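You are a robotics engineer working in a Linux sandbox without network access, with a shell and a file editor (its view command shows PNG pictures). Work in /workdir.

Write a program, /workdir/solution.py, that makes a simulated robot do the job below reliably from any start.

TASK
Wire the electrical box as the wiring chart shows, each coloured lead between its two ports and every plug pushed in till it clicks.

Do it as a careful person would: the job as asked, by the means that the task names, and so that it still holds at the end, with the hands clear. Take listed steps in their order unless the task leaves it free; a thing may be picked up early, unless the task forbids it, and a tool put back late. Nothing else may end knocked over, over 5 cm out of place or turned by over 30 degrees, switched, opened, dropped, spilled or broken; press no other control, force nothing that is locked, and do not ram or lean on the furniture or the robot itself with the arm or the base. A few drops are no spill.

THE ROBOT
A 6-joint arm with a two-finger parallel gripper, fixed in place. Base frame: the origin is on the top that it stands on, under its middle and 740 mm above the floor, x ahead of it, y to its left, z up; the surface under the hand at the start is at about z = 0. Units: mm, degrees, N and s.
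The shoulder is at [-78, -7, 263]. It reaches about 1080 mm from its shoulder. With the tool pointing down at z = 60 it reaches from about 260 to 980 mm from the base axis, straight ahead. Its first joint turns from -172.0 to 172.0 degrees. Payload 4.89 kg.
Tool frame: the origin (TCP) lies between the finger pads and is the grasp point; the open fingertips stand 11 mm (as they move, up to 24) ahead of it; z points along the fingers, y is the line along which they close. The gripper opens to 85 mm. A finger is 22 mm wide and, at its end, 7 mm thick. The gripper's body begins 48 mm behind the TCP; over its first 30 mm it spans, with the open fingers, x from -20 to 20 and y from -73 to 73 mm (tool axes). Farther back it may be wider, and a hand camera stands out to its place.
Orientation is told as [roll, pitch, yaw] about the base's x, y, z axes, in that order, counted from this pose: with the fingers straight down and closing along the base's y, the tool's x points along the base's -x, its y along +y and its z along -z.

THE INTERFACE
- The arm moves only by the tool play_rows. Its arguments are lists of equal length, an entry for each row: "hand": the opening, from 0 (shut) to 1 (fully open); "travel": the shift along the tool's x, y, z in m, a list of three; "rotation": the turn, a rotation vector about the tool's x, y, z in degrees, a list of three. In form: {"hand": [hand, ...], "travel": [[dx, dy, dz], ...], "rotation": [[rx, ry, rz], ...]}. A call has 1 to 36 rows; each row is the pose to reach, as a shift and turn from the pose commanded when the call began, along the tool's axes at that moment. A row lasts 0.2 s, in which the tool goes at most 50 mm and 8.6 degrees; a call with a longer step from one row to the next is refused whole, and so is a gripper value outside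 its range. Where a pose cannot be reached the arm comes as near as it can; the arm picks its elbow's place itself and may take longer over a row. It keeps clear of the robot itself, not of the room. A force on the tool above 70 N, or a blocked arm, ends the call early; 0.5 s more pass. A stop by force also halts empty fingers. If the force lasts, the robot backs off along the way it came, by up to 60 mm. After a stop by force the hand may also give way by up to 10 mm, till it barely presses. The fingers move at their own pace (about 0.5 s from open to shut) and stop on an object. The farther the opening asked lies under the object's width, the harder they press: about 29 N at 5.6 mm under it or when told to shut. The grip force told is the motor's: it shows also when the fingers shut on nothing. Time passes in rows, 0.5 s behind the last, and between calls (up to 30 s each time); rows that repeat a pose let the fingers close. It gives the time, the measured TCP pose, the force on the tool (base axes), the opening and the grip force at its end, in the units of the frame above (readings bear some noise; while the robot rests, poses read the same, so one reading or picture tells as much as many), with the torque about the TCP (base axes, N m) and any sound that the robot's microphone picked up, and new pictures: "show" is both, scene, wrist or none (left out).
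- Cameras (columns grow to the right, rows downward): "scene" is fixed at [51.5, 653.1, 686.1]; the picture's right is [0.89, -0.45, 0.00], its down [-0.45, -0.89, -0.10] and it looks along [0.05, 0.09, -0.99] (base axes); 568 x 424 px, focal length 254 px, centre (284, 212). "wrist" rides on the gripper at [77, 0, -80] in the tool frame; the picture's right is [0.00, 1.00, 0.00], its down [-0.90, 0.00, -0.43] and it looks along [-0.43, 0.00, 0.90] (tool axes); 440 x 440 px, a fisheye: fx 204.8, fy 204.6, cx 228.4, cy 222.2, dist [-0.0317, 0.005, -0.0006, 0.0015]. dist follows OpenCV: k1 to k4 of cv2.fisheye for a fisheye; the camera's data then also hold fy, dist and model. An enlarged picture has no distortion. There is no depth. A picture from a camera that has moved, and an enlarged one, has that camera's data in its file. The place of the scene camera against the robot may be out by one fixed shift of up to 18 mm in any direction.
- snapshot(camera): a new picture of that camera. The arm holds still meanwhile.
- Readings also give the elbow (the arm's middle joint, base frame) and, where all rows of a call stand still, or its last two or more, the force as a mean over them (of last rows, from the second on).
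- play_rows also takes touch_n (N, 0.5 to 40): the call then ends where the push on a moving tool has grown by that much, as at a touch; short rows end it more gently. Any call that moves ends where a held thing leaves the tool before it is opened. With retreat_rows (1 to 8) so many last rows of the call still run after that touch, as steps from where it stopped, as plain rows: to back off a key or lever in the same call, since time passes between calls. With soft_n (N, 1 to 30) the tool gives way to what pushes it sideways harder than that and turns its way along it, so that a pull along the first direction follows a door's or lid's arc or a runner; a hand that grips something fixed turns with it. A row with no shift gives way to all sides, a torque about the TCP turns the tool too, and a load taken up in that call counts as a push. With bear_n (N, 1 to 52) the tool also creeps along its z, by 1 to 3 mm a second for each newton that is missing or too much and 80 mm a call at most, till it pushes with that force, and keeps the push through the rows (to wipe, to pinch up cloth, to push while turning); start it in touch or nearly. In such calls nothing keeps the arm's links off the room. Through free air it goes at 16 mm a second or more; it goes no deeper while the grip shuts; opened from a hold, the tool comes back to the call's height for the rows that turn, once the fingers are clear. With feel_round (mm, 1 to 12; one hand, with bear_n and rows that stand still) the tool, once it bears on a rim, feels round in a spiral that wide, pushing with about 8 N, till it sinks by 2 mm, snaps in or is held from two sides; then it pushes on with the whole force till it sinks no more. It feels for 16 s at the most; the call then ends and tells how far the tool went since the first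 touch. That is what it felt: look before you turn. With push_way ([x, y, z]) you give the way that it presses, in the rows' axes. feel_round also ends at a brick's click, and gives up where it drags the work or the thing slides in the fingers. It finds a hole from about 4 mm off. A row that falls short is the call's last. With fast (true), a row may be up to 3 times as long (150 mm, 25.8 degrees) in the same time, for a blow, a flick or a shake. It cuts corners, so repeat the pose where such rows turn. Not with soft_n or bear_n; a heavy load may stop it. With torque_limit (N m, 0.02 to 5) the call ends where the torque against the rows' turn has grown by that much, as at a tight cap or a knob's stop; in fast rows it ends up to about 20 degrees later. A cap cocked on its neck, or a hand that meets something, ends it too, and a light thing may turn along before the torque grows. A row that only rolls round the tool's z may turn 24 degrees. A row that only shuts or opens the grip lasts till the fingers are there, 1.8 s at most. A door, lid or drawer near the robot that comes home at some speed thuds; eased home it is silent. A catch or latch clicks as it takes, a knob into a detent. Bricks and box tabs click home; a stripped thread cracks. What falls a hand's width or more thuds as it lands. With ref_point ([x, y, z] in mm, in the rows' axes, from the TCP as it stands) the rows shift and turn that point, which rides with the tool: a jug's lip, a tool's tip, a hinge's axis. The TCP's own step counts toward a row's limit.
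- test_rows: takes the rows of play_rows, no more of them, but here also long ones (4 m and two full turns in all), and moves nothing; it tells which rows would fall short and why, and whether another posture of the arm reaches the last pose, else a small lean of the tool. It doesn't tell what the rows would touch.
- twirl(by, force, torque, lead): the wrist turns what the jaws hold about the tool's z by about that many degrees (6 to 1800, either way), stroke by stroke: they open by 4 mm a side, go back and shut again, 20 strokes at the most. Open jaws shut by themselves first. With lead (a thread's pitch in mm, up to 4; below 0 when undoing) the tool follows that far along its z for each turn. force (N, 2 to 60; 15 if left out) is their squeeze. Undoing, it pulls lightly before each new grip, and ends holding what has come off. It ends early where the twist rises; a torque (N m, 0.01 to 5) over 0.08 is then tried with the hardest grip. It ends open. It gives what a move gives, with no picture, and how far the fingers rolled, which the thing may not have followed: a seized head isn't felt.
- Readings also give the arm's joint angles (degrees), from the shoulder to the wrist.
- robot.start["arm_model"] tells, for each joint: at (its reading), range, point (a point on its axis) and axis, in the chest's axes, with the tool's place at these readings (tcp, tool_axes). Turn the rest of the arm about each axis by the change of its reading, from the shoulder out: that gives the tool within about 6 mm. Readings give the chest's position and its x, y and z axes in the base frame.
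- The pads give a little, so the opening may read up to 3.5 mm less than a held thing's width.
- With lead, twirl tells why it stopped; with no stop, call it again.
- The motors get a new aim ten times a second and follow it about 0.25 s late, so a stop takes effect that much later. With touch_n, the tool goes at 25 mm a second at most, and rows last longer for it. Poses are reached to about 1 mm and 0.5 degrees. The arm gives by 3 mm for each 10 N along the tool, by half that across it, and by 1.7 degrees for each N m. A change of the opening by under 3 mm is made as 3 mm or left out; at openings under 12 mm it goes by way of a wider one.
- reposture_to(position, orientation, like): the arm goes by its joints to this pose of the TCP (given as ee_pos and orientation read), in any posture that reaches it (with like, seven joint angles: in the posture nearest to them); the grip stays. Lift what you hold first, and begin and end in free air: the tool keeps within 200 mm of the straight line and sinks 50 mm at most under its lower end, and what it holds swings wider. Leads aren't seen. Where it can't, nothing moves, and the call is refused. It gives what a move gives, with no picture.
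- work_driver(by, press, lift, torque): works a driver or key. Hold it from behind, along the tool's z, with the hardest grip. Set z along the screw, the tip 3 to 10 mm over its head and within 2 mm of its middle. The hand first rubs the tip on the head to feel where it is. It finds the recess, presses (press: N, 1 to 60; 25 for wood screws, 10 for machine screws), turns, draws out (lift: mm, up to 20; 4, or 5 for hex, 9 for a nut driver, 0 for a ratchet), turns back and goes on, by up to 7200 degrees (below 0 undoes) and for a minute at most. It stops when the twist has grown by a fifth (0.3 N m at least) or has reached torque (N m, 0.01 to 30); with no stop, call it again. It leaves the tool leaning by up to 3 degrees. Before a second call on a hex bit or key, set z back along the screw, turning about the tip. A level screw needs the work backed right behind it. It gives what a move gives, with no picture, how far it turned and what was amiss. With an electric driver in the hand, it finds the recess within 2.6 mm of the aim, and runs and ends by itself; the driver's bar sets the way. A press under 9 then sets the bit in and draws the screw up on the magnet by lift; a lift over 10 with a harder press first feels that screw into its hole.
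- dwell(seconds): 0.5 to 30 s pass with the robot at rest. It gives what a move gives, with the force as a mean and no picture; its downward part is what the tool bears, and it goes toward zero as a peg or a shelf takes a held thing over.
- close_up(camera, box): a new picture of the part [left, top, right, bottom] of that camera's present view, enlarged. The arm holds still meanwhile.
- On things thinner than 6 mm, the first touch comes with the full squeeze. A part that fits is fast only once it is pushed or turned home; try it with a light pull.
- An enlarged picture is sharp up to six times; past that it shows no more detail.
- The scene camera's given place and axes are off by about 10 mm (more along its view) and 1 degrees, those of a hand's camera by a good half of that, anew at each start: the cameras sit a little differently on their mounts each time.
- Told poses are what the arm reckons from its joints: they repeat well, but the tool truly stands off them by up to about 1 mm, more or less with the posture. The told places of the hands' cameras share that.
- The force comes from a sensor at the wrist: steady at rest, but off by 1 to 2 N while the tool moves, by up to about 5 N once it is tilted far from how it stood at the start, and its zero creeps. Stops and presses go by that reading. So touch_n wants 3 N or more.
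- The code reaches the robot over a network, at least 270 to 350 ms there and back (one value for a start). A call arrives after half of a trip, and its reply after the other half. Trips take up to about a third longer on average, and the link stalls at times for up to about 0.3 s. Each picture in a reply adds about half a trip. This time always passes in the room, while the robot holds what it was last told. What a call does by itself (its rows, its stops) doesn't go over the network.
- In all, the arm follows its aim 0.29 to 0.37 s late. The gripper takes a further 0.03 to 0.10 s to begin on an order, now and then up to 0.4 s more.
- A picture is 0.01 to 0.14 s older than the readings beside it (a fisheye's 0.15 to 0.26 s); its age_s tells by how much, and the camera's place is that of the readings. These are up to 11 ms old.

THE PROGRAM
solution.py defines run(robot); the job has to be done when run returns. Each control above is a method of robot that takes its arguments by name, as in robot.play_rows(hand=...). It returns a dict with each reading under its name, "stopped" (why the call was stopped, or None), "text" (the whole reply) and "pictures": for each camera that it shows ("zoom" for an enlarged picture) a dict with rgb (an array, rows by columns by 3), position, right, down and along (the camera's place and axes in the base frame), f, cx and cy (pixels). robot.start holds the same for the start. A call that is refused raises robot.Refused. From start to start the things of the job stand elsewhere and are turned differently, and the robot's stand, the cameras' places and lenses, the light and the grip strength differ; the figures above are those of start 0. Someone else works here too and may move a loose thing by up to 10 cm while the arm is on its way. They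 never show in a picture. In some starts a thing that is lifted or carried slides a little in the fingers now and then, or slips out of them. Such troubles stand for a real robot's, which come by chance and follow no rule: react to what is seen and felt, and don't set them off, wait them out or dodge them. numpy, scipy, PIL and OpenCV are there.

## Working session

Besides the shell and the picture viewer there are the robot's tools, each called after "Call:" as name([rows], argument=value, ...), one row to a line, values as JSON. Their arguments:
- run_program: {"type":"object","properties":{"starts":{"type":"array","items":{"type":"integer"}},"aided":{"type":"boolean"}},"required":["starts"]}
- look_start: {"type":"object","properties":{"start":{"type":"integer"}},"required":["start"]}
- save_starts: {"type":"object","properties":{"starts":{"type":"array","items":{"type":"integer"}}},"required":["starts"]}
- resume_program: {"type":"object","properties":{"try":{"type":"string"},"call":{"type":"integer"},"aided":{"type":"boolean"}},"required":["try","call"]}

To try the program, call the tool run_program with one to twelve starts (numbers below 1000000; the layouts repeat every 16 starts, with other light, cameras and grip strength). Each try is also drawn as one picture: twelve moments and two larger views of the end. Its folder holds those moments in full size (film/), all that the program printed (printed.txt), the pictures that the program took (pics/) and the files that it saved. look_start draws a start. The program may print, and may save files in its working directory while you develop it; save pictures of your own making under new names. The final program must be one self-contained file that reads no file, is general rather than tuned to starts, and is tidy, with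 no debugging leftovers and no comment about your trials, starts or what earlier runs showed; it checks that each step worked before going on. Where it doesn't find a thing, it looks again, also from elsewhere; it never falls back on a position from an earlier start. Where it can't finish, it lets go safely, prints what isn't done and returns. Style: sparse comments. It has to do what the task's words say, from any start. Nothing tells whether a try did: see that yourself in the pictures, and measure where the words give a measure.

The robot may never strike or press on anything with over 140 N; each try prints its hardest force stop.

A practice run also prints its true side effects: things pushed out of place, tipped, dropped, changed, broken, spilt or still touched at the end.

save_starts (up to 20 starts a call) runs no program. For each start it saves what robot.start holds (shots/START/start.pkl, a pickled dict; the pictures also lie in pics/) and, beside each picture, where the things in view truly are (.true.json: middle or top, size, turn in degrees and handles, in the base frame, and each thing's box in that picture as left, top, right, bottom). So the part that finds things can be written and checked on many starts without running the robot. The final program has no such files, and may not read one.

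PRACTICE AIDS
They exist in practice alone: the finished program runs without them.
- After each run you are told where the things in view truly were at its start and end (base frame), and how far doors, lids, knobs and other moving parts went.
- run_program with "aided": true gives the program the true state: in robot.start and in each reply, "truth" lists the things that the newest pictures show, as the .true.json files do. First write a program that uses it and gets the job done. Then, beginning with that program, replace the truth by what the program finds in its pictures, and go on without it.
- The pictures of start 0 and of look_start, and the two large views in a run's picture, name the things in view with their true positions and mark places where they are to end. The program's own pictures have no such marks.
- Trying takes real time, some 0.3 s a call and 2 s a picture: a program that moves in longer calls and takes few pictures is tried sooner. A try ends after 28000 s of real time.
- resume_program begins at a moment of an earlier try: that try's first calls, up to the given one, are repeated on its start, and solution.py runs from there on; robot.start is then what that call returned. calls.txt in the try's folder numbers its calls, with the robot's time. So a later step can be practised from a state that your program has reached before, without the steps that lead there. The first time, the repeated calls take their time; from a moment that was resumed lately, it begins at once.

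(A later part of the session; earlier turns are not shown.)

```bash
cd /workdir && wc -l src/*.py && cat src/a_base.py src/b_arm.py
```

```text
  167 src/a_base.py
  239 src/b_arm.py
  133 src/c_bench.py
  228 src/d_plugs.py
   53 src/e_chart.py
  161 src/f_table.py
  610 src/g_job.py
   37 src/x_collect.py
   27 src/x_feel.py
   23 src/x_force.py
   33 src/x_hang.py
   31 src/x_hang2.py
   23 src/x_t.py
    2 src/x_under.py
   11 src/y_resume.py
   31 src/z_debug.py
 1809 total
"""Wires the electrical box: reads the chart, then plugs each lead into its two ports.

Work is done in a bench frame: origin on the table under the middle of the port face,
x into the box, y to the left, z up. A pose is (x, y, z, heading, tilt, roll), in mm and degrees.
"""
import collections
import functools
import itertools
import math

import cv2
import numpy as np
from numpy.lib.stride_tricks import sliding_window_view
from scipy.optimize import least_squares, linear_sum_assignment
from scipy.sparse.csgraph import dijkstra
from scipy.spatial.transform import Rotation as Rot

COLOURS = ("red", "orange", "yellow", "green", "blue", "white")
WHITE = COLOURS.index("white")
HUES = np.array([4.0, 36.0, 54.0, 146.0, -150.0])
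PORT_NAMES = ("1", "2", "3", "4", "5", "6", "COMP", "FAN", "PUMP", "VALVE", "FLOW", "ALARM")
PORTS = np.array([[0.0, pitch * (2.5 - i), z] for pitch, z in ((64, 40), (76, 106)) for i in range(6)])
MAT_HALF = (145.0, 420.0)
MAT_MIDDLE = -165.0
TABLE_EDGE = -340.0
BODY = np.array([16.0, 9.0, 7.0])
NOSE = np.array([5.0, 5.4, 3.4])
LEAD_LENGTH = 300.0
FINGER_TIP = 23.5
FINGER_HALF = 11.0
FULL_OPEN = 85.0
TILT = 35.0
DOWN = np.diag([-1.0, 1.0, -1.0])
UP = np.array([0.0, 0.0, 1.0])


class Trouble(Exception):
    """A step did not work; the caller looks again and decides anew."""


def unit(v):
    return v / np.linalg.norm(v, axis=-1, keepdims=True)


def wrap(angle):
    return (angle + 180.0) % 360.0 - 180.0


def ahead(heading):
    return np.array([math.cos(math.radians(heading)), math.sin(math.radians(heading)), 0.0])


def bearing(way):
    return math.degrees(math.atan2(way[1], way[0]))


def turn(angles):
    """Axes (forward, left, up) for rows of (heading, tilt, roll); tilt lifts the front."""
    a = np.asarray(angles, float)
    return Rot.from_euler("ZXY", np.stack([a[..., 0], a[..., 2], -a[..., 1]], -1), degrees=True).as_matrix()


def angles_of(axes):
    heading, roll, dip = Rot.from_matrix(axes).as_euler("ZXY", degrees=True)
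    return np.array([heading, -dip, roll])


def tool_axes(pose):
    return turn(np.asarray(pose, float)[..., 3:]) @ DOWN


def ramp(values, low, high):
    return np.clip((values - low) / (high - low), 0, 1)


def pose_at(point, heading=0.0, tilt=0.0, roll=0.0):
    return np.array([*point, heading, tilt, roll], float)


def shifted(pose, by):
    return np.concatenate([pose[:3] + by, pose[3:]])


def compose(pose, local):
    axes = turn(pose[3:])
    return np.concatenate([pose[:3] + axes @ local[:3], angles_of(axes @ turn(local[3:]))])


def inverse(pose):
    axes = turn(pose[3:]).T
    return np.concatenate([-axes @ pose[:3], angles_of(axes)])


def raised(pose, height):
    return shifted(pose, UP * max(0.0, height - pose[2]))


def grid(origin, along_u, along_v, width, height):
    u, v = np.meshgrid(np.arange(width), np.arange(height))
    return np.asarray(origin, float) + u[..., None] * np.asarray(along_u) + v[..., None] * np.asarray(along_v)


def pixels(image, uv):
    """Bilinear values of an image at any array of pixel positions."""
    flat = np.ascontiguousarray(uv, np.float32).reshape(-1, 2)
    padded = np.concatenate([flat, np.zeros((-len(flat) % 512, 2), np.float32)]).reshape(-1, 512, 2)
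    out = cv2.remap(image, padded, None, cv2.INTER_LINEAR, borderMode=cv2.BORDER_REPLICATE)
    return out.reshape(-1, *image.shape[2:])[:len(flat)].reshape(*uv.shape[:-1], *image.shape[2:])


class Block:
    """A box that the arm has to stay out of."""

    def __init__(self, low, high, pose=(0, 0, 0, 0, 0, 0)):
        self.low, self.high = np.array(low, float), np.array(high, float)
        self.place, self.axes = np.array(pose[:3], float), turn(pose[3:])

    def distance(self, points):
        local = (points - self.place) @ self.axes
        return np.linalg.norm(np.maximum(np.maximum(self.low - local, local - self.high), 0), axis=-1)


class Frame:
    """Where the bench lies in the robot's base frame."""

    def __init__(self, x=0.0, y=0.0, z=0.0, heading=0.0):
        self.values = np.array([x, y, z, heading], float)
        self.origin = self.values[:3]
        self.axes = turn([heading, 0, 0])


class View:
    """A picture with its camera, in a given frame and with a correction of the camera's mount."""

    def __init__(self, picture, frame, mount=None):
        self.picture = picture
        self.rgb = picture.get("rgb")
        axes = np.stack([picture["right"], picture["down"], picture["along"]], 1).astype(float)
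        place = np.array(picture["position"], float)
        if mount is not None:
            place = place + axes @ mount[:3]
            axes = axes @ Rot.from_rotvec(mount[3:], degrees=True).as_matrix()
        self.place = frame.axes.T @ (place - frame.origin)
        self.axes = frame.axes.T @ axes
        self.focal = np.array([picture["f"], picture.get("fy", picture["f"])], float)
        self.centre = np.array([picture["cx"], picture["cy"]], float)
        self.dist = picture["dist"] if picture.get("model") == "fisheye" else None

    def project(self, points):
        p = (np.asarray(points, float) - self.place) @ self.axes
        if self.dist is None:
            return self.centre + self.focal * p[..., :2] / np.maximum(p[..., 2:], 1.0)
        radius = np.linalg.norm(p[..., :2], axis=-1, keepdims=True) + 1e-9
        angle = np.arctan2(radius, p[..., 2:])
        bent = angle * np.polyval([*self.dist[::-1], 1.0], angle ** 2)
        return self.centre + self.focal * p[..., :2] * bent / radius

    def sees(self, points, margin=2.0):
        uv = self.project(points)
        size = np.array(self.rgb.shape[1::-1])
        seen = np.all((uv > margin) & (uv < size - 1 - margin), -1) & ((points - self.place) @ self.axes[:, 2] > 20)
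        if self.dist is not None:
            seen &= np.linalg.norm(uv - self.centre, axis=-1) < 0.48 * size[0]
        return seen

    def sample(self, points, image=None):
        return pixels(self.rgb if image is None else image, self.project(points))


# ---------------------------------------------------------------- the arm

HOME = np.array([-170.0, 0.0, 220.0, 0.0, 10.0, 0.0])


def hand_spheres(opening):
    """Rows of (x, y, z, radius) in tool axes that cover the hand behind the pads."""
    half = opening / 2
    rows = [(0, 0, -78, 24), (0, 0, -115, 40), (0, 0, -150, 40), (0, 0, -190, 42),
            (84, 0, -92, 24), (55, 0, -115, 10), (-43, 0, -98, 18), (-43, 0, -116, 18)]
    for side, x in itertools.product((-1, 1), (-8, 8)):
        rows += [(0.5 * x, side * (half + 7), -2, 8), (x, side * (half + 12), -20, 12),
                 (x, side * (half + 24), -27, 11), (x, side * (half / 2 + 39), -48, 12),
                 (x, side * (half / 4 + 55), -70, 13), (x, side * 28, -76, 14)]
    return np.array(rows, float)


class Arm:
    """Moves the tool along checked paths and takes pictures with the wrist camera."""

    def __init__(self, robot):
        self.robot = robot
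        self.reading = robot.start
        self.frame = Frame()
        self.mount = np.zeros(6)
        self.opening = min(FULL_OPEN, robot.start["grip_width"])
        self.aim = self.measured()
        self.heard = ""
        self.solids = []
        self.lens = {k: v for k, v in robot.start["pictures"]["wrist"].items() if k != "rgb"}
        self.size = robot.start["pictures"]["wrist"]["rgb"].shape[0]
        camera = View(self.lens, self.frame)
        self.camera_place = self.aim[1].T @ (camera.place - self.aim[0])
        self.camera_axes = self.aim[1].T @ camera.axes
        self._measure_links(robot.start)

    def _measure_links(self, start):
        model = start["arm_model"]
        base, shoulder, _, elbow, wrist1, wrist2, flange = np.array(model["point"]) + start["chest position"]
        side, tool = np.array(model["axis"][1]), np.array(model["axis"][6])
        wrist3 = flange - tool * ((flange - wrist2) @ tool)
        self.base = base
        self.upper = np.linalg.norm(np.cross(elbow - shoulder, side))
        self.fore = np.linalg.norm(np.cross(wrist1 - elbow, side))
        self.offsets = [(p - base) @ side for p in (shoulder, elbow, wrist3)]
        self.wrist = np.linalg.norm(wrist3 - wrist2)
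        self.tool = np.linalg.norm(np.array(model["tcp"]) + start["chest position"] - wrist3)
        self.ranges = np.array(model["range"], float)

    def measured(self):
        angles = Rot.from_euler("xyz", self.reading["orientation"], degrees=True)
        return np.array(self.reading["ee_pos"], float), angles.as_matrix() @ DOWN

    def to_base(self, poses):
        return np.asarray(poses)[..., :3] @ self.frame.axes.T + self.frame.origin, self.frame.axes @ tool_axes(poses)

    def to_bench(self, place, axes):
        return self.unwound(np.concatenate([self.frame.axes.T @ (place - self.frame.origin),
                                            angles_of(self.frame.axes.T @ axes @ DOWN)]))

    @property
    def pose(self):
        return self.to_bench(*self.measured())

    @property
    def width(self):
        return self.reading["grip_width"]

    @property
    def force(self):
        return self.frame.axes.T @ np.array(self.reading.get("mean force", self.reading["ft_force"]), float)

    def solve(self, poses):
        """Inverse kinematics in the start's posture: joint angles and spheres along the links."""
        place, axes = self.to_base(np.atleast_2d(poses))
        along = axes[:, :, 2]
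        wrist3 = place - self.tool * along
        out = wrist3 - self.base
        swing = np.arctan2(out[:, 1], out[:, 0]) - np.arcsin(np.clip(self.offsets[2] / np.hypot(*out[:, :2].T), -1, 1))
        radial = np.stack([np.cos(swing), np.sin(swing), 0 * swing], 1)
        side = np.cross(UP, radial)
        link = unit(np.cross(along, side))
        wrist2 = wrist3 - self.wrist * link
        reach, rise = np.sum((wrist2 - self.base) * radial, 1), wrist2[:, 2] - self.base[2]
        cosine = (reach ** 2 + rise ** 2 - self.upper ** 2 - self.fore ** 2) / (2 * self.upper * self.fore)
        bend = np.arccos(np.clip(cosine, -1, 1))
        lean = np.arctan2(reach, rise) - np.arctan2(self.fore * np.sin(bend), self.upper + self.fore * np.cos(bend))
        roll = np.arctan2(np.sum(along * np.cross(link, -axes[:, :, 0]), 1), np.sum(link * -axes[:, :, 0], 1))
        elbow = self.base + self.upper * (radial * np.sin(lean)[:, None] + UP * np.cos(lean)[:, None])
        wrist1 = wrist2 - side * (self.offsets[2] - self.offsets[1])
        centres = [wrist3, wrist3 - 15 * along, wrist2, wrist2 - 15 * link, wrist1, wrist1 - 15 * side,
                   (wrist1 + wrist2) / 2] + [wrist1 + t * (elbow - wrist1) for t in (0.15, 0.3, 0.45, 0.6)]
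        centres = (np.stack(centres, 1) - self.frame.origin) @ self.frame.axes
        return np.degrees(np.stack([swing, lean, bend, roll], 1)), centres

    def unwound(self, pose):
        """The same pose, with its heading counted so that the last joint stays within its range."""
        pose = np.array(pose, float)
        swing, _, _, roll = self.solve(pose)[0][0]
        straight = swing - roll - self.frame.values[3]
        pose[3] = straight + wrap(pose[3] - straight)
        return pose

    def within_joints(self, poses):
        joints = self.solve(poses)[0]
        limits = self.ranges[[0, 1, 3, 6]] + [[2, -2], [2, -2], [10, 0], [2, -2]]
        return bool(np.all(joints > limits[:, 0]) and np.all(joints < limits[:, 1]))

    def clearance(self, poses, opening, tips=False, table=True, also=()):
        """The least distance of the links and the hand, with or without its fingertips, from solids and table."""
        poses = np.atleast_2d(poses)
        links, hand = self.solve(poses)[1], hand_spheres(opening)
        if tips:
            hand = np.concatenate([hand, [(x, y * (opening / 2 + 3), z, 6) for x in (-6, 6) for y in (-1, 1) for z in (8, 18)]])
        centres = np.concatenate([poses[:, None, :3] + hand[:, :3] @ tool_axes(poses).transpose(0, 2, 1), links], 1)
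        radii = np.concatenate([hand[:, 3], np.full(links.shape[1], 58.0)])
        gaps = [solid.distance(centres) for solid in [*self.solids, *also]] + [centres[..., 2] + 1e3 * (not table)]
        return float(np.min(np.array(gaps) - radii))

    def line(self, start, poses, step, swing=7.0, ease=1):
        """Rows through the poses; running means over so many rows ease the ends and the corners."""
        points = np.array([start] + [self.unwound(p) for p in poses])
        change = np.diff(points, axis=0)
        cost = np.maximum(np.linalg.norm(change[:, :3], axis=1) / step, np.linalg.norm(change[:, 3:], axis=1) / swing)
        knots = np.concatenate([[0], np.cumsum(cost + 1e-6)])
        count = math.ceil(knots[-1])
        window = np.ones(ease if count > 2 else 1)
        window = np.convolve(window, window) if ease > 3 else window
        at = np.arange(2 - len(window), count + len(window)) / count * knots[-1]
        return np.stack([np.convolve(np.interp(at, knots, column), window / window.sum(), "valid") for column in points.T], 1)

    def _relative(self, rows, opening):
        place, axes = self.to_base(rows)
        turns = Rot.from_matrix(self.aim[1].T @ axes).as_rotvec(degrees=True)
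        for last, this in zip(turns, turns[1:]):
            if np.linalg.norm(this - last) > 200:
                this -= 360 * unit(this)
        return dict(hand=[float(np.clip(opening / FULL_OPEN, 0, 1))] * len(rows),
                    travel=((place - self.aim[0]) @ self.aim[1] / 1000).tolist(), rotation=turns.tolist())

    def reaches(self, poses):
        """Asks the robot whether it can go through the poses without meeting itself."""
        if not self.within_joints(poses):
            return False
        rows = [self.to_bench(*self.aim)]
        for pose in poses:
            change = self.unwound(pose) - rows[-1]
            parts = 1 + int(abs(change[3]) // 80)
            rows += [rows[-1] + change * (k + 1) / parts for k in range(parts)]
        try:
            return "fall short" not in self.robot.test_rows(**self._relative(np.array(rows[1:]), self.opening))["text"]
        except self.robot.Refused:
            return False

    def route(self, goal, opening, then=(), heights=(150, 230, 90, 300)):
        """A clear way to a pose over the leads, from where further poses can be reached too; or None."""
        start = self.to_bench(*self.aim)
        margin = min(12.0, self.clearance([start, goal], opening, True) - 1.0)
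        if not self.within_joints([goal, *then]) or self.clearance(goal, opening, True) < 5:
            return None
        ways = [[raised(start, height), raised(goal, height), goal] for height in heights]
        ways.insert(0 if np.linalg.norm(goal[:3] - start[:3]) < 60 else 1, [goal])
        upright = pose_at(raised(start, 230)[:3], start[3])
        ways += [[raised(start, 150), HOME, raised(goal, 150), goal], [upright, HOME, raised(goal, 150), goal], [HOME, goal]]
        clear = (way for way in ways if self.clearance(self.line(start, way, 15.0), opening, True) > margin)
        return next((way for way in itertools.islice(clear, 4 if then else 8) if self.reaches([*way, *then])), None)

    def travel(self, goal, opening, **options):
        way = self.route(goal, opening, **options)
        return way is not None and not self.follow(way, opening=opening, rest=2)

    def _play(self, rows, **options):
        self.reading = self.robot.play_rows(**self._relative(rows, self.opening), **options)
        text = self.reading["text"]
        self.heard += " ".join(line for line in text.splitlines() if line.startswith("heard"))
        stopped = self.reading["stopped"] or ("out of reach" if "out of reach" in text else None)
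        self.aim = self.measured() if stopped or "bear_n" in options else self.to_base(rows[-1])
        return stopped

    def follow(self, poses, step=45.0, ease=2, opening=None, rest=0, **options):
        """Goes through the poses; returns why it was stopped, or None."""
        if opening is not None:
            self.opening = opening
        rows = self.line(self.to_bench(*self.aim), poses, step, ease=ease)
        rows = np.concatenate([rows, np.repeat(rows[-1:], rest, 0)])
        while len(rows):
            count = min(36, len(rows))
            while abs(rows[count - 1, 3] - rows[0, 3]) > 140:
                count -= 1
            stopped = self._play(rows[:count], **options)
            if stopped:
                return stopped
            rows = rows[count:]
        return None

    def go(self, poses, **options):
        stopped = self.follow(poses, **options)
        if stopped:
            raise Trouble(stopped)

    def settle(self, pose, tolerance=0.35):
        """Takes out what is left between the tool and a pose that it has just been sent to."""
        for _ in range(2):
            error = self.pose - self.unwound(pose)
            if np.linalg.norm(error[:3]) < tolerance and np.abs(error[3:]).max() < 0.4:
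                break
            self.aim = self.measured()
            self.go([pose], rest=2)

    def grip(self, opening):
        self.opening = opening
        self._play(np.repeat([self.to_bench(*self.aim)], 3, 0))

    def press(self, way, force, rows=5, **options):
        """Stands still and bears with the force along a way given in the bench frame."""
        way = self.aim[1].T @ self.frame.axes @ way
        return self._play(np.repeat([self.to_bench(*self.aim)], rows, 0), bear_n=force, push_way=way.tolist(), **options)

    def camera(self, pose=None):
        """The wrist camera at a pose, without a picture."""
        place, axes = self.measured() if pose is None else self.to_base(pose)
        right, down, along = (axes @ self.camera_axes).T
        lens = dict(self.lens, position=place + axes @ self.camera_place, right=right, down=down, along=along)
        return View(lens, self.frame, self.mount)

    def snapshot(self):
        return View(self.robot.snapshot(camera="wrist")["pictures"]["wrist"], self.frame, self.mount)

    def look(self, points, margin=4.0):
        """An enlarged wrist picture that takes in the points; the arm is at rest and free."""
        uv = self.camera().project(points).reshape(-1, 2)
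        low, high = uv.min(0), uv.max(0)
        half = float(np.clip((high - low).max() / 2 + margin, self.size / 12, self.size * 0.3))
        u, v = np.clip((low + high) / 2, half, self.size - half)
        reply = self.robot.close_up(camera="wrist", box=[int(u - half), int(v - half), int(u + half), int(v + half)])
        self.aim = self.measured()
        return View(reply["pictures"]["zoom"], self.frame, self.mount)
```

```bash
cd /workdir && cat src/f_table.py
```

```text
# ---------------------------------------------------------------- the leads on the table, and where to take hold

MAP = grid([TABLE_EDGE + 10, -480, 3], [1, 0, 0], [0, 1, 0], 330, 960)
NEAR = grid([-45, -30, 0], [1, 0, 0], [0, 1, 0], 91, 61)
GRASP_OPENING = 28.0
Hold = collections.namedtuple("Hold", "point heading length end")


def band(points, width):
    """The cells of the map along a line through points on the table."""
    cells = np.zeros(MAP.shape[:2], np.uint8)
    cv2.polylines(cells, [(np.array(points)[:, :2] - MAP[0, 0, :2]).round().astype(np.int32)], False, 1, width)
    return cells > 0


def without_specks(mask):
    """Where leads cross, their colours mix into specks of a third."""
    _, pieces, stats, _ = cv2.connectedComponentsWithStats(cv2.medianBlur(mask.astype(np.uint8), 3))
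    return (pieces > 0) & (stats[pieces, 4] > 80)


class Table:
    """The loose plugs, and a map of the cords, from pictures taken at one place above the mat."""

    def __init__(self, sights, spans, wanted, seated, solids, doubt):
        self.sights = sights
        found = [plug for sight, (low, high) in zip(sights, spans) for colour in np.flatnonzero(wanted)
                 for plug in find_plugs(sight, colour, (TABLE_EDGE + 5, low), (70, high), seated, solids)]
        found = [plug for plug in distinct(found) if plug.score > (0.6 if plug.colour == WHITE else 0.4)]
        found.sort(key=lambda plug: doubt(plug) - plug.score)
        self.plugs = [plug for colour, count in enumerate(wanted) for plug in [p for p in found if p.colour == colour][:count]]
        masks = np.max([sight.leads(MAP) * sight.cores(MAP) for sight in sights], 0) > 0.5
        self.masks = np.array([without_specks(mask) for mask in masks])

    def sight_of(self, plug):
        return min(self.sights, key=lambda sight: np.linalg.norm(sight.view.project(plug.place) - len(sight.light) / 2))

    def others(self, plug):
        return [other for other in self.plugs if np.linalg.norm(other.place - plug.place) > 14]

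    def partner(self, plug):
        return next((other for other in self.others(plug) if other.colour == plug.colour), None)

    def breaks(self, colour, other):
        """How often the other lead interrupts this one in the pictures, by lying over it."""
        own = self.masks[colour].astype(np.uint8)
        for plug in self.plugs:
            if plug.colour == colour:
                own |= band(plug.points([[-12, 0, 0], [-27, 0, 0]]), 5)
        _, pieces, stats, _ = cv2.connectedComponentsWithStats(own)
        joined = cv2.connectedComponents(own | cv2.dilate(self.masks[other].astype(np.uint8), np.ones((7, 7))))[1]
        groups = [joined[pieces == k][0] for k in np.flatnonzero(stats[:, 4] > 30)[1:]]
        return len(groups) - len(set(groups))

    def meet(self, colour, other):
        """Whether two leads touch or cross."""
        grown = cv2.dilate(self.masks[other].astype(np.uint8), np.ones((8, 8))) > 0
        return np.sum(grown & self.masks[colour] & (MAP[..., 0] < -50)) > 6

    def litter(self, colours, points, width):
        """The area of these leads, in square centimetres, along a line on the table."""
        return float(self.masks[:, band(points, width)][list(colours)].any(0).sum()) / 100

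    def beside(self, cells, reach):
        """The loose plugs that lie within reach of these cells of the map."""
        return frozenset(plug for plug in self.plugs if np.any(cells & band([plug.place, plug.place], 2 * reach)))

    def cord_holds(self, colour, anchor):
        """Clear, straight places of a cord, best first: near its loose end if it is anchored, else in its middle."""
        own = self.masks[colour].astype(np.uint8)
        bodies = cv2.morphologyEx(own, cv2.MORPH_OPEN, np.ones((12, 12)))
        room = cv2.distanceTransform(1 - (bodies | np.delete(self.masks, colour, 0).any(0)), cv2.DIST_L2, 3)
        cells = MAP[own > 0]
        if len(cells) < 60:
            return []
        picked = np.unique(cells // 7, axis=0, return_index=True)[1]
        points, room = cells[picked], room[own > 0][picked]
        gaps = np.linalg.norm(points[:, None] - points, axis=2)
        plugs = [plug.place for plug in self.plugs if plug.colour == colour]
        if anchor is None:
            lengths = np.min([np.linalg.norm(points - place, axis=1) for place in plugs or [points[points[:, 0].argmax()]]], 0)
            usable = lengths > 40
        else:
            start = np.linalg.norm(points - anchor, axis=1)
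            lengths = start.min() + dijkstra(gaps * (gaps < 35), indices=start.argmin())
            usable = (lengths > 130) & (lengths < LEAD_LENGTH)
        end = plugs[0] if plugs else points[np.where(np.isfinite(lengths), lengths, 0).argmax()]
        holds = []
        for k in np.flatnonzero(usable & (room > 13)):
            near = cells[np.linalg.norm(cells - points[k], axis=1) < 18]
            _, spread, axes = np.linalg.svd(near - near.mean(0), full_matrices=False)
            if len(near) > 60 and spread[1] < 0.35 * spread[0]:
                holds.append((min(room[k], 24) + 0.15 * lengths[k], Hold(near.mean(0), bearing(axes[0]), lengths[k], end)))
        return [hold for _, hold in sorted(holds, key=lambda pair: -pair[0])]


class Grasp:
    """A way to take a plug: the tool's lean, its turn, how far forward, and how high the fingertips stay."""

    def __init__(self, tilt, roll, flip, along, low):
        self.lean, self.along, self.low = (flip, tilt, roll), along, low

    def cost(self, direct):
        """Leaning back suits plugging in; for a plug that has to be laid down again, upright is best."""
        flip, tilt, roll = self.lean
        leaning = abs(abs(tilt) - TILT) / 40 + flip / 180 if direct else 2.0 + abs(tilt) / 40 + flip / 400
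        return leaning + abs(roll) / 15 + abs(self.along + 1.5) / 16 + self.low / 20

    def local(self, plug, level=False):
        """The tool in the plug's axes; with level, as it is once the pads have squared the plug up."""
        flip, tilt, roll = self.lean
        pose = pose_at((0, 0, 0), flip, tilt, 0 if level else roll)
        across, closing, along = tool_axes(pose).T
        height = self.low + FINGER_HALF * abs(across[2]) + 18 * abs(closing[2]) - plug.half_height
        return shifted(pose, [self.along, 0, height] + 0.1 * tilt * ahead(flip) - FINGER_TIP * along)

    def pose(self, plug):
        """The tool on the bench, raised where a fingertip would meet the table."""
        pose = compose(plug.upright, self.local(plug))
        across, closing, along = tool_axes(pose).T
        lowest = pose[2] + FINGER_TIP * along[2] - FINGER_HALF * abs(across[2]) - 18 * abs(closing[2])
        up = turn(plug.upright[3:])[:, 2]
        return shifted(pose, up / up[2] * max(0.0, 1.0 - lowest))

    def obstruction(self, plug, around):
        """How much lies where the fingers would come down and close."""
        cords, bodies, cover = around
        pose = self.local(plug, True)
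        across, _, along = tool_axes(pose).T
        x, y = NEAR[..., 0], np.abs(NEAR[..., 1])

        def under(height):
            offset = np.stack([x, 0 * x, 0 * x + height - plug.half_height], -1) - pose[:3]
            return (np.abs(offset @ across) < FINGER_HALF + 1.5) & (offset @ along < FINGER_TIP + 0.5)
        swept = (y > plug.half_width) & (y < GRASP_OPENING / 2 + 9)
        low, high = under(4.2) * (self.low < 4.2), under(8) | under(13)
        return float(np.sum(swept * (cords * (low / 12 + high / 250) + bodies * high / 8) + cover * high / 3))


PLUGGING_GRASPS = [Grasp(sign * back, 0, flip, along, low) for sign, flip in ((1, 0), (-1, 180))
                   for back in (35, 29, 41, 52) for along in (-1.5, -6) for low in (1.5, 5.2)]
GRASPS = PLUGGING_GRASPS + [Grasp(*values) for values in itertools.product(
    (15, 0, -15), (0, -10, 10, -20, 20), (0, 180), (0, -13, 13), (1.5, 5.2))]
GRASPS += [Grasp(-sign * 30, 0, flip, along, low) for sign, flip in ((1, 0), (-1, 180)) for along in (0, 13) for low in (1.5, 5.2)]


def surroundings(plug, sight, others, plugged):
    """Maps round a plug, in its axes: cords beside it, higher things beside it, and cords over it."""
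    ground = plug.place * [1, 1, 0] + NEAR @ turn([plug.heading, 0, 0]).T
    cords = sight.leads(ground + 3 * UP, [plug]).max(0)
    high = sight.leads(ground + 11 * UP, [plug])
    bodies = cv2.morphologyEx(high.max(0), cv2.MORPH_OPEN, np.ones((10, 10)))
    bodies = np.maximum(bodies, 0.3 * high[plugged].max(0, initial=0) * (ground[..., 0] > -135))
    for other in others:
        local = (ground + other.place[2] * UP - other.place) @ other.axes
        bodies = np.maximum(bodies, (np.abs(local[..., 0] - 2) < 24) & (np.abs(local[..., 1]) < BODY[1]))
    on_top = sight.leads(ground + (plug.place[2] + plug.half_height + 2) * UP)
    strange = np.delete(on_top, plug.colour, 0).max(0) * (on_top[plug.colour] < 0.3)
    return cords, bodies, cv2.erode(strange, np.ones((2, 2))) * (np.abs(NEAR[..., 0]) < 15) * (np.abs(NEAR[..., 1]) < 6)
```

```bash
cd /workdir && sed -n 1,420p src/g_job.py
```

```text
# ---------------------------------------------------------------- holding a plug

SEATED = -16.5
SEARCH = ((0, 0), (0, 1.2), (0, -1.2), (1.2, 0), (-1.2, 0), (0, 2.5), (0, -2.5))


def plug_at(port, depth):
    return pose_at(PORTS[port] + [depth, 0, 0])


def before(port):
    """Where a plug waits to go in: a little high, so that it hides the hole from the camera."""
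    return shifted(plug_at(port, -44), 7.5 * UP)


class Hand:
    """Takes plugs, carries them and pushes them home. The grip is the tool's pose in the held plug's axes."""

    def __init__(self, arm, tint):
        self.arm, self.tint = arm, tint
        self.held = self.grip = self.way_out = None
        self.cords = []
        self.roll = 52.0

    def look(self, points, margin=4.0):
        return Sight(self.arm.look(points, margin), self.tint)

    @property
    def plug_pose(self):
        return compose(self.arm.pose, inverse(self.grip))

    def approach(self, pose):
        """The offset from which the open hand can come to a pose, from above or along its fingers; or None."""
        if self.arm.clearance(pose, GRASP_OPENING) < 4:
            return None
        for offset in (45 * UP, -45 * tool_axes(pose)[:, 2]):
            poses = [shifted(pose, share * offset) for share in np.linspace(0, 1, 6)]
            if self.arm.within_joints(poses) and self.arm.clearance(poses, GRASP_OPENING, True, False, self.cords) > 3:
                return offset
        return None

    def suits(self, port, grip):
        """Whether the hand, with this grip, can push a plug home."""
        pose = compose(plug_at(port, SEATED), grip)
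        across, _, along = tool_axes(pose).T
        front = pose[0] + FINGER_TIP * along[0] + FINGER_HALF * abs(across[0])
        return front < -1.5 and along[0] > 0.2 and self.arm.within_joints(pose) and self.arm.clearance(pose, 18) > 4

    def close_on(self, plug, grasp, offset):
        """Comes down on a plug from the offset and grips it."""
        arm, pose = self.arm, grasp.pose(plug)
        arm.go([shifted(pose, 0.4 * offset)], step=15)
        if arm.follow([pose], step=5, touch_n=6):
            if np.linalg.norm(arm.pose[:3] - pose[:3]) > 3:
                raise Trouble("a finger came down on something")
            pose = shifted(pose, 3 * UP)
            arm.go([pose], rest=1)
            log("TOUCHED")
        arm.grip(0)
        log("width", arm.width, arm.pose - arm.unwound(pose), arm.force)
        if not 12 < arm.width < 24:
            arm.follow([shifted(pose, 6 * UP)])
            raise Trouble("the fingers did not close on the plug")
        lift = np.linalg.norm((pose - compose(plug.upright, grasp.local(plug)))[:3])
        self.held, self.grip, self.way_out = plug, shifted(grasp.local(plug, True), lift * UP), offset

    @property
    def holds_flat(self):
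        return abs(self.arm.width - 2 * BODY[1]) < 0.65

    def move(self, poses, **options):
        """Moves the held plug through poses of its own; returns why it was stopped, or None."""
        stopped = self.arm.follow([compose(pose, self.grip) for pose in poses], **options)
        if self.arm.width < 10:
            self.grip = None
            raise Trouble("the plug slipped out")
        return stopped

    def carry(self, ways):
        """Lifts the plug out and takes the first clear way, a list of legs (poses, step, ease)."""
        arm = self.arm
        out = shifted(self.plug_pose, 0.7 * self.way_out)
        for way in ways:
            poses = [compose(pose, self.grip) for pose in [out] + [pose for leg in way for pose in leg[0]]]
            if arm.within_joints(poses) and arm.clearance(arm.line(poses[0], poses[1:], 15.0), 18) > 4 and arm.reaches(poses):
                log("carry", *[pose[:4] for leg in way for pose in leg[0]])
                for leg, step, ease in [([out], 15, 2), *way]:
                    stopped = self.move(leg, step=step, ease=ease)
                    if stopped:
                        raise Trouble(stopped)
                return
        raise Trouble("there is no way to carry the plug")

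    def check_grip(self):
        """Sees how the plug sits in the fingers; returns how far that moved its nose."""
        expected = Plug(self.held.colour, self.plug_pose)
        sight = self.look(expected.points(CORNERS * [24, 16, 16]))
        sight.chroma *= ramp(sight.light - np.percentile(sight.light, 90), -1.15, -0.85)
        from_above = sight.view.place[0] > expected.place[0] - 40
        freedom = np.array([2, 0.5, 0.3, 1, 0.4, 1] if from_above else [2, 0.5, 1, 1, 2, 1])
        fits = [fit_plug(Plug(expected.colour, expected.pose + [0, 0, 0, 0, tilt, 0]), [sight],
                         (spread, 0.4, spread, 0.5, 2 * spread, 0.5), (2.0, 1.0, 0.5, 0.3), (expected.pose, freedom))
                for tilt, spread in ((0, 1.0), (-10, 4.0), (10, 4.0))]
        seen = max(fits, key=lambda fit: fit.score - strain(fit.pose, expected.pose, freedom) / 2)
        log("held", sight.view.number, seen.pose - expected.pose, [f.score for f in fits], self.arm.width)
        if seen.score < 0.2:
            raise Trouble("the plug was not seen in the fingers")
        self.grip = compose(inverse(seen.pose), self.arm.pose)
        return np.linalg.norm((seen.points([26, 0, 0]) - expected.points([26, 0, 0]))[1:])

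    def push_home(self, port, offset=0.0):
        """Pushes the held plug in; true if it clicked."""
        arm = self.arm
        arm.heard = ""
        self.move([shifted(plug_at(port, SEATED + 3.5), offset)], step=2.5, touch_n=13, rest=1)
        log("push", self.plug_pose[0], arm.force, arm.heard)
        if self.plug_pose[0] > SEATED - 6:
            arm.press([1, 0, 0], 28)
            log("press", self.plug_pose[0], arm.force, arm.heard)
            arm.follow([shifted(arm.pose, [0.38 * np.clip(arm.force[0], -19, -10), 0, 0])], rest=1)
            log("eased", self.plug_pose[0], arm.force)
        return "snap" in arm.heard

    def insert(self, port):
        """Lines the plug up and pushes; where it meets the rim, tries a little to each side."""
        for offset in np.pad(SEARCH, ((0, 0), (1, 0))):
            for _ in range(3):
                self.move([before(port)], step=8, rest=2)
                moved = self.check_grip()
                if not self.suits(port, self.grip):
                    raise Trouble("the plug has slid too far in the fingers")
                if moved < 2:
                    break
            near = shifted(plug_at(port, -34), offset)
            self.move([near], step=8, rest=2)
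            self.arm.settle(compose(near, self.grip))
            if self.push_home(port, offset):
                self.release()
                return
            self.move([near], step=6)
        raise Trouble("the plug did not go in")

    def press_again(self, plug, port):
        """Takes a plug that stands out of its port and pushes it home."""
        for grasp in PLUGGING_GRASPS:
            grip = grasp.local(plug, True)
            pose = compose(plug.pose, grip)
            if self.suits(port, grip) and self.arm.travel(shifted(pose, -45 * tool_axes(pose)[:, 2]), GRASP_OPENING, then=[pose]):
                self.arm.go([pose], step=5, touch_n=6)
                self.arm.grip(0)
                self.held, self.grip = plug, grip
                self.push_home(port)
                self.release()
                return
        raise Trouble("no grasp reaches the plug in its port")

    def take_cord(self, colour, pose):
        """Pinches a cord that lies below the hand."""
        points = pose[:3] * [1, 1, 0] + grid([-8, -12, 3], [1, 0, 0], [0, 1, 0], 17, 25) @ turn(pose[3:]).T
        across = self.look(points, 10).leads(points)[colour].mean(1)
        if not 2 < across.sum() < 12:
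            raise Trouble("the cord is not where it was")
        self.arm.go([shifted(pose, (np.average(np.arange(25), weights=across) - 12) * ahead(pose[3] + 90))], step=5, opening=18, touch_n=6)
        self.arm.grip(0)
        log("cord", across.sum(), self.arm.width)
        if not 0.8 < self.arm.width < 8:
            raise Trouble("the fingers did not close on the cord")

    def release(self):
        """Opens the fingers where they are and draws them back, along their length or upwards."""
        arm = self.arm
        arm.grip(max(GRASP_OPENING, arm.width + 6))
        self.grip = None
        pose = arm.to_bench(*arm.aim)
        back, up = shifted(pose, -45 * tool_axes(pose)[:, 2]), shifted(pose, 45 * UP)
        arm.follow([back if pose[0] > -70 or arm.clearance(back, GRASP_OPENING) > 10 else up], step=15, rest=1)

    def lay_down(self, place):
        """Sets the held plug on the table; one that is held by its wide faces is rolled over."""
        arm = self.arm
        poses = [pose_at([*place[:2], 22], place[3], 0, roll) for roll in (self.roll, -self.roll) if arm.width < 16]
        poses = [pose for pose in poses if arm.clearance([compose(shifted(pose, up * UP), self.grip) for up in (6, 30)], GRASP_OPENING) > 4
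                 and arm.reaches([compose(pose, self.grip)])]
        pose = poses[0] if poses else pose_at([*place[:2], BODY[2] + 0.5], place[3])
        self.roll *= -1 if poses else 1
        while arm.clearance(compose(pose, self.grip), GRASP_OPENING) < 3 and pose[2] < 60:
            pose[2] += 2
        self.move([shifted(pose, 12 * UP)], step=15)
        if self.move([pose], step=4, touch_n=4):
            self.move([shifted(self.plug_pose, 4 * UP)], rest=1)
        self.release()

    def let_go(self):
        """Lays down what is still held, in the open, and draws the hand back."""
        if self.grip is not None and self.arm.width > 10:
            now = self.plug_pose
            place = now if now[2] < 25 else pose_at((np.clip(now[0], -250, -190), now[1], 30), now[3])
            try:
                self.move([pose_at((*place[:2], now[2]), now[3]), place], step=25)
                self.lay_down(place)
                return
            except Trouble:
                pass
        if self.arm.pose[2] < 140 or self.arm.opening < GRASP_OPENING:
            self.release()


# ---------------------------------------------------------------- the job

HANG = 390.0
LANE = -220.0
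LAID_CORD = np.array([(-20, 0), (-80, -12), (-150, -68), (-180, -66), (-203, -35), (-235, 100)])
SURVEY_POSES = np.array([(-93, 0, 350, 0, 0, 0), (-130, 90, 330, 15, 0, 0), (-130, -90, 300, -15, 0, 0)], float)
INSPECTION_POSES = np.array([(-70, 0, 250, 0, 20, 0), (-80, 40, 260, 10, 20, 0), (-80, -40, 260, -10, 20, 0)], float)
GAUGE_POSES = np.array([(50, 0, 330, 0, 0, 0), (45, 25, 270, 0, 0, 0), (20, 0, 300, 0, 0, 0)], float)
TOP_FACE = grid([-12, -5, BODY[2]], [4, 0, 0], [0, 5, 0], 7, 3)
HOPELESS = 14.0
TUG = 5.5
CROSSING = 5.0
ROUNDS = 80
PATIENCE = 12


class Job:
    def __init__(self, arm):
        self.arm = arm
        self.seated = {}
        self.tried = set()
        self.laid = np.zeros(len(COLOURS))
        self.attempts = [collections.Counter() for _ in COLOURS]
        self.misses = []
        self.presses = collections.Counter()
        self.gauged = False
        find_box(arm)
        self.far = -np.sign((arm.frame.axes.T @ -arm.frame.origin)[1])
        self.visit(SURVEY_POSES, 0)
        self.hand = Hand(arm, neutral_tint(arm.look(GROUND)))
        self.wiring = read_chart(arm, self.hand.tint)
        self.furniture = list(arm.solids)
        log("chart", self.wiring.ravel(), arm.solids[-1].place)

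    def open_ports(self, colour):
        return [port for port in self.wiring[colour] if port not in self.seated]

    def anchor(self, colour):
        """Where the cord of a lead leaves its one seated plug, or None."""
        return next((PORTS[port] + [-40, 0, 0] for port in self.wiring[colour] if port in self.seated), None)

    def note(self, port, colour):
        """Records the colour seated in a port, or with None that the port is empty."""
        self.seated.pop(port, None)
        if colour is not None:
            self.seated[port] = Plug(colour, plug_at(port, SEATED))
        self.arm.solids = self.furniture + [Block((-21, -8, -6), (16, 8, 6), plug.pose) for plug in self.seated.values()]
        self.hand.cords = [Block((-75, -10, -25), (-16, 10, 4), plug.pose) if port > 5 else Block((-45, -3, -8), (-16, 3, 2), plug.pose)
                           for port, plug in self.seated.items()]

    def tries_at(self, colour, place, reach=15):
        """How often a plug of this colour has been gone for, in vain, at about this place."""
        return sum(other == colour and np.linalg.norm((there - place)[:2]) < reach for other, there in self.misses)

    def visit(self, poses, vantage):
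        if not any(self.arm.travel(pose, GRASP_OPENING) for pose in np.roll(poses, -vantage, 0)):
            raise Trouble("there is no way to a place above the mat")

    def port_sights(self, ports):
        """Enlarged pictures of these ports, one for each half of the box, as (port, sight)."""
        for half in ([port for port in sorted(ports) if side * PORTS[port, 1] > 0] for side in (1, -1)):
            if half:
                yield from itertools.product(half, [self.hand.look(PORTS[half, None] + [-15, 0, 0] + CORNERS * [32, 20, 10])])

    def inspect(self, vantage):
        """Sees which of the ports worked on still hold their plugs."""
        self.visit(INSPECTION_POSES, vantage)
        for port, sight in self.port_sights(self.tried):
            plug = Plug(int(np.argwhere(self.wiring == port)[0, 0]), plug_at(port, SEATED))
            shown = sight.view.sample(plug.points(TOP_FACE), sight.mask(plug.colour)).mean()
            hole = hole_response(sight.view, PORTS[port], 2, 2, 4)[0].max()
            there = shown > 0.3 and hole < 0.75
            if not there and port in self.seated or there and (shown < 0.6 or hole > 0.55): log("GONE" if not there else "doubt", port, shown, hole, sight.view.number)
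            self.note(port, plug.colour if there else None)

    def gauge(self):
        """Looks down on the plugs; returns those that stand out of their ports, by port."""
        proud = dict(self.seated)
        for vantage in (0, 1):
            self.visit(GAUGE_POSES, vantage)
            fits = {port: fit_plug(self.seated[port], [sight], (2.5, 0.5, 0, 1.5, 0, 0), (2.0, 1.0, 0.5))
                    for port, sight in self.port_sights(self.seated)}
            log("gauge", *[f"{port}:{fit.place[0] - SEATED:.1f}/{fit.heading:.1f}/{fit.score:.2f}" for port, fit in sorted(fits.items())])
            usual = np.median([fit.place[0] for fit in fits.values()])
            proud = {port: fits[port] for port in proud if fits[port].place[0] < usual - 0.55 and self.presses[port] < 2}
            if not proud:
                break
        return proud

    def survey(self, vantage):
        self.visit(SURVEY_POSES, vantage)
        reach = 470 if vantage == 0 else 540
        spans = [(135, reach), (-165, 165), (-reach, -135)]
        sights = [self.hand.look(np.array([[x, y, 0] for x in (TABLE_EDGE, 50) for y in span])) for span in spans]
        wanted = [len(self.open_ports(colour)) for colour in range(len(COLOURS))]
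        self.table = Table(sights, spans, wanted, list(self.seated.values()), self.furniture,
                           lambda plug: 0.15 * self.tries_at(plug.colour, plug.place))
        log("survey", sights[0].view.number, *self.table.plugs)

    def curl(self, plug):
        """The side to which the cord bends from this plug: 1 for its left, -1 for its right."""
        other = self.table.partner(plug)
        return self.far if other is None else math.copysign(1, (other.place - plug.place) @ plug.axes[:, 1])

    def laying_costs(self):
        """By loose lead and side of its curl, what laying it next and the rest after it would cross and cover."""
        table, loose = self.table, frozenset(colour for colour in range(len(COLOURS)) if self.anchor(colour) is None)
        crossed, covered, handles = {}, {}, {}
        for colour, side in itertools.product(loose, (-1, 1)):
            cord = LAID_CORD * [1, side] + [0, PORTS[self.wiring[colour, 0], 1]]
            crossed[colour, side] = {other: ramp(table.litter([other], cord, 24), 0.2, 1.5) for other in loose}
            covered[colour, side] = table.beside(band(cord, 4) | band(cord[:2], 30), 26)
            handles[colour, side] = {plug for plug in table.plugs if plug.colour == colour and self.curl(plug) == side}
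        over = {(colour, other): self.burden(colour, [other]) for colour in loose for other in loose}

        def laying(colour, side, left, barred):
            left = left - {colour}
            barred = frozenset(plug for plug in barred | covered[colour, side] if plug.colour in left)
            return 2.0 * (side != self.far) + 2.5 * sum(crossed[colour, side][other] for other in left) + rest(left, barred)

        @functools.cache
        def rest(left, barred):
            return min((laying(colour, side, left, barred) + 10 * (handles[colour, side] <= barred) + CROSSING * sum(over[colour, other] for other in left)
                        for colour in left for side in (-1, 1)), default=0.0)
        barred = table.beside(table.masks[[colour for colour in range(len(COLOURS)) if colour not in loose]].any(0), 22)
        costs = {key: laying(*key, loose, barred) for key in crossed}
        return {key: cost - min(costs.values()) for key, cost in costs.items()}

    def direct(self, plug, grasp, port):
        """Whether a grasp serves to push the plug home, with no long way round for the wrist."""
        if plug.on_side or grasp not in PLUGGING_GRASPS:
            return False
        grip = grasp.local(plug, True)
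        swing = self.arm.unwound(grasp.pose(plug))[3] - self.arm.unwound(compose(plug_at(port, SEATED), grip))[3]
        return abs(swing) < 200 and self.hand.suits(port, grip)

    def grasps(self, plug, sight, port):
        """The clear grasps of a plug as (cost, grasp, approach), best first; needing a second pick costs more."""
        around = surroundings(plug, sight, self.table.others(plug), [other.colour for other in self.seated.values()])
        costs = np.array([grasp.cost(self.direct(plug, grasp, port)) + grasp.obstruction(plug, around)
                          + 0.5 * self.attempts[plug.colour][grasp.lean] + HOPELESS * (plug.on_side and abs(grasp.lean[1]) > 20)
                          for grasp in GRASPS])
        for k in np.argsort(costs)[:150]:
            offset = self.hand.approach(GRASPS[k].pose(plug))
            if offset is not None:
                yield costs[k], GRASPS[k], offset

    def on_top(self, colour):
        self.laid[colour] = self.laid.max() + 1

    def burden(self, colour, others):
        """How many of the other leads lie over this one; where the pictures leave it open, the one laid later does."""
        return sum((self.table.breaks(colour, other) - self.table.breaks(other, colour) or self.laid[other] - self.laid[colour]) > 0
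                   for other in others if other != colour and self.table.meet(colour, other))

    def due(self):
        """The next port of each lead that is to be filled now; plugs in the upper row would bar the hand from the lower."""
        ports = {colour: self.open_ports(colour)[0] for colour in range(len(COLOURS))
                 if self.open_ports(colour) and self.attempts[colour]["all"] < PATIENCE}
        return {colour: port for colour, port in ports.items() if port < 6} or ports

    def choose(self, due):
        """The lead that is best worked on next, and its plug to take; without a plug, its cord is to be taken."""
        laying, options = self.laying_costs(), []
        for colour, port in due.items():
            costs = [(TUG + 3 * self.attempts[colour]["tug"] + laying.get((colour, self.far), 0) + 4 * (port < 6), None)]
            for plug in [plug for plug in self.table.plugs if plug.colour == colour]:
                cost = next(self.grasps(plug, self.table.sight_of(plug), port), (HOPELESS,))[0] + 3 * max(0, 0.8 - plug.score)
                if cost + 3 * self.tries_at(plug.colour, plug.place) < HOPELESS:
                    cost += 3 * self.tries_at(plug.colour, plug.place) + laying.get((colour, self.curl(plug)), 0)
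                    costs.append((cost - 2 * (port > 5) * ramp(plug.place[0], -210, -160), plug))
            cost, plug = min(costs, key=lambda pair: pair[0])
            cost += CROSSING * (1 + (port > 5)) * self.burden(colour, due) + 0.4 * self.attempts[colour]["all"]
            if port < 6:
                cost += 0.4 * sum(0 < self.far * (PORTS[other, 1] - PORTS[port, 1]) < 130 for other in due.values())
            options.append((cost, colour, plug))
        log("costs", [(COLOURS[c], cost, self.burden(c, due), "tug" * (p is None)) for cost, c, p in options])
        return min(options, key=lambda option: option[0])[1:]

    def examine(self, plug):
        """Looks at a plug from nearby."""
        inward = unit(np.array([-170, 0, 0]) - plug.place * [1, 1, 0] + 1e-3)
        views = itertools.product((0, 60, 120), (plug.heading, 0), (130, 190))
        if not any(self.arm.travel(pose_at(plug.place + inward * aside + UP * height - ahead(heading) * 10, heading, 10), GRASP_OPENING)
                   for aside, heading, height in views):
            raise Trouble("there is no way to look at the plug")
        sight = self.hand.look(plug.place + CORNERS * [58, 58, 0])
        found = find_plugs(sight, plug.colour, plug.place[:2] - 25, plug.place[:2] + 25, list(self.seated.values()), self.furniture)
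        found = [p for p in found if p.score > (0.45 if p.colour != WHITE else 0.55 if on_mat(p.place, -25) else 0.7)]
        log("examine", sight.view.number, *found)
        if not found:
            raise Trouble("the plug is not where it was")
        return settle_plug(max(found, key=lambda p: p.score - np.linalg.norm(p.place - plug.place) / 60), [sight]), sight

    def reach_for(self, plug, sight, port):
        """Brings the open hand before a plug, for the best grasp that the arm can reach."""
        refused = set()
        for cost, grasp, offset in self.grasps(plug, sight, port):
            if cost > HOPELESS:
                raise Trouble("other leads lie on the plug")
            pose = grasp.pose(plug)
            if grasp.lean not in refused and self.arm.travel(shifted(pose, offset), GRASP_OPENING, then=[pose]):
                self.attempts[plug.colour][grasp.lean] += 1
                log("grasp", plug, cost, grasp.lean, grasp.along, grasp.low, offset)
                return grasp, offset
            refused.add(grasp.lean)
        raise Trouble("no grasp reaches the plug")

    def pick(self, plug, port):
        """Takes hold of a plug; true if the hold serves to push it home."""
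        plug, sight = self.examine(plug)
```

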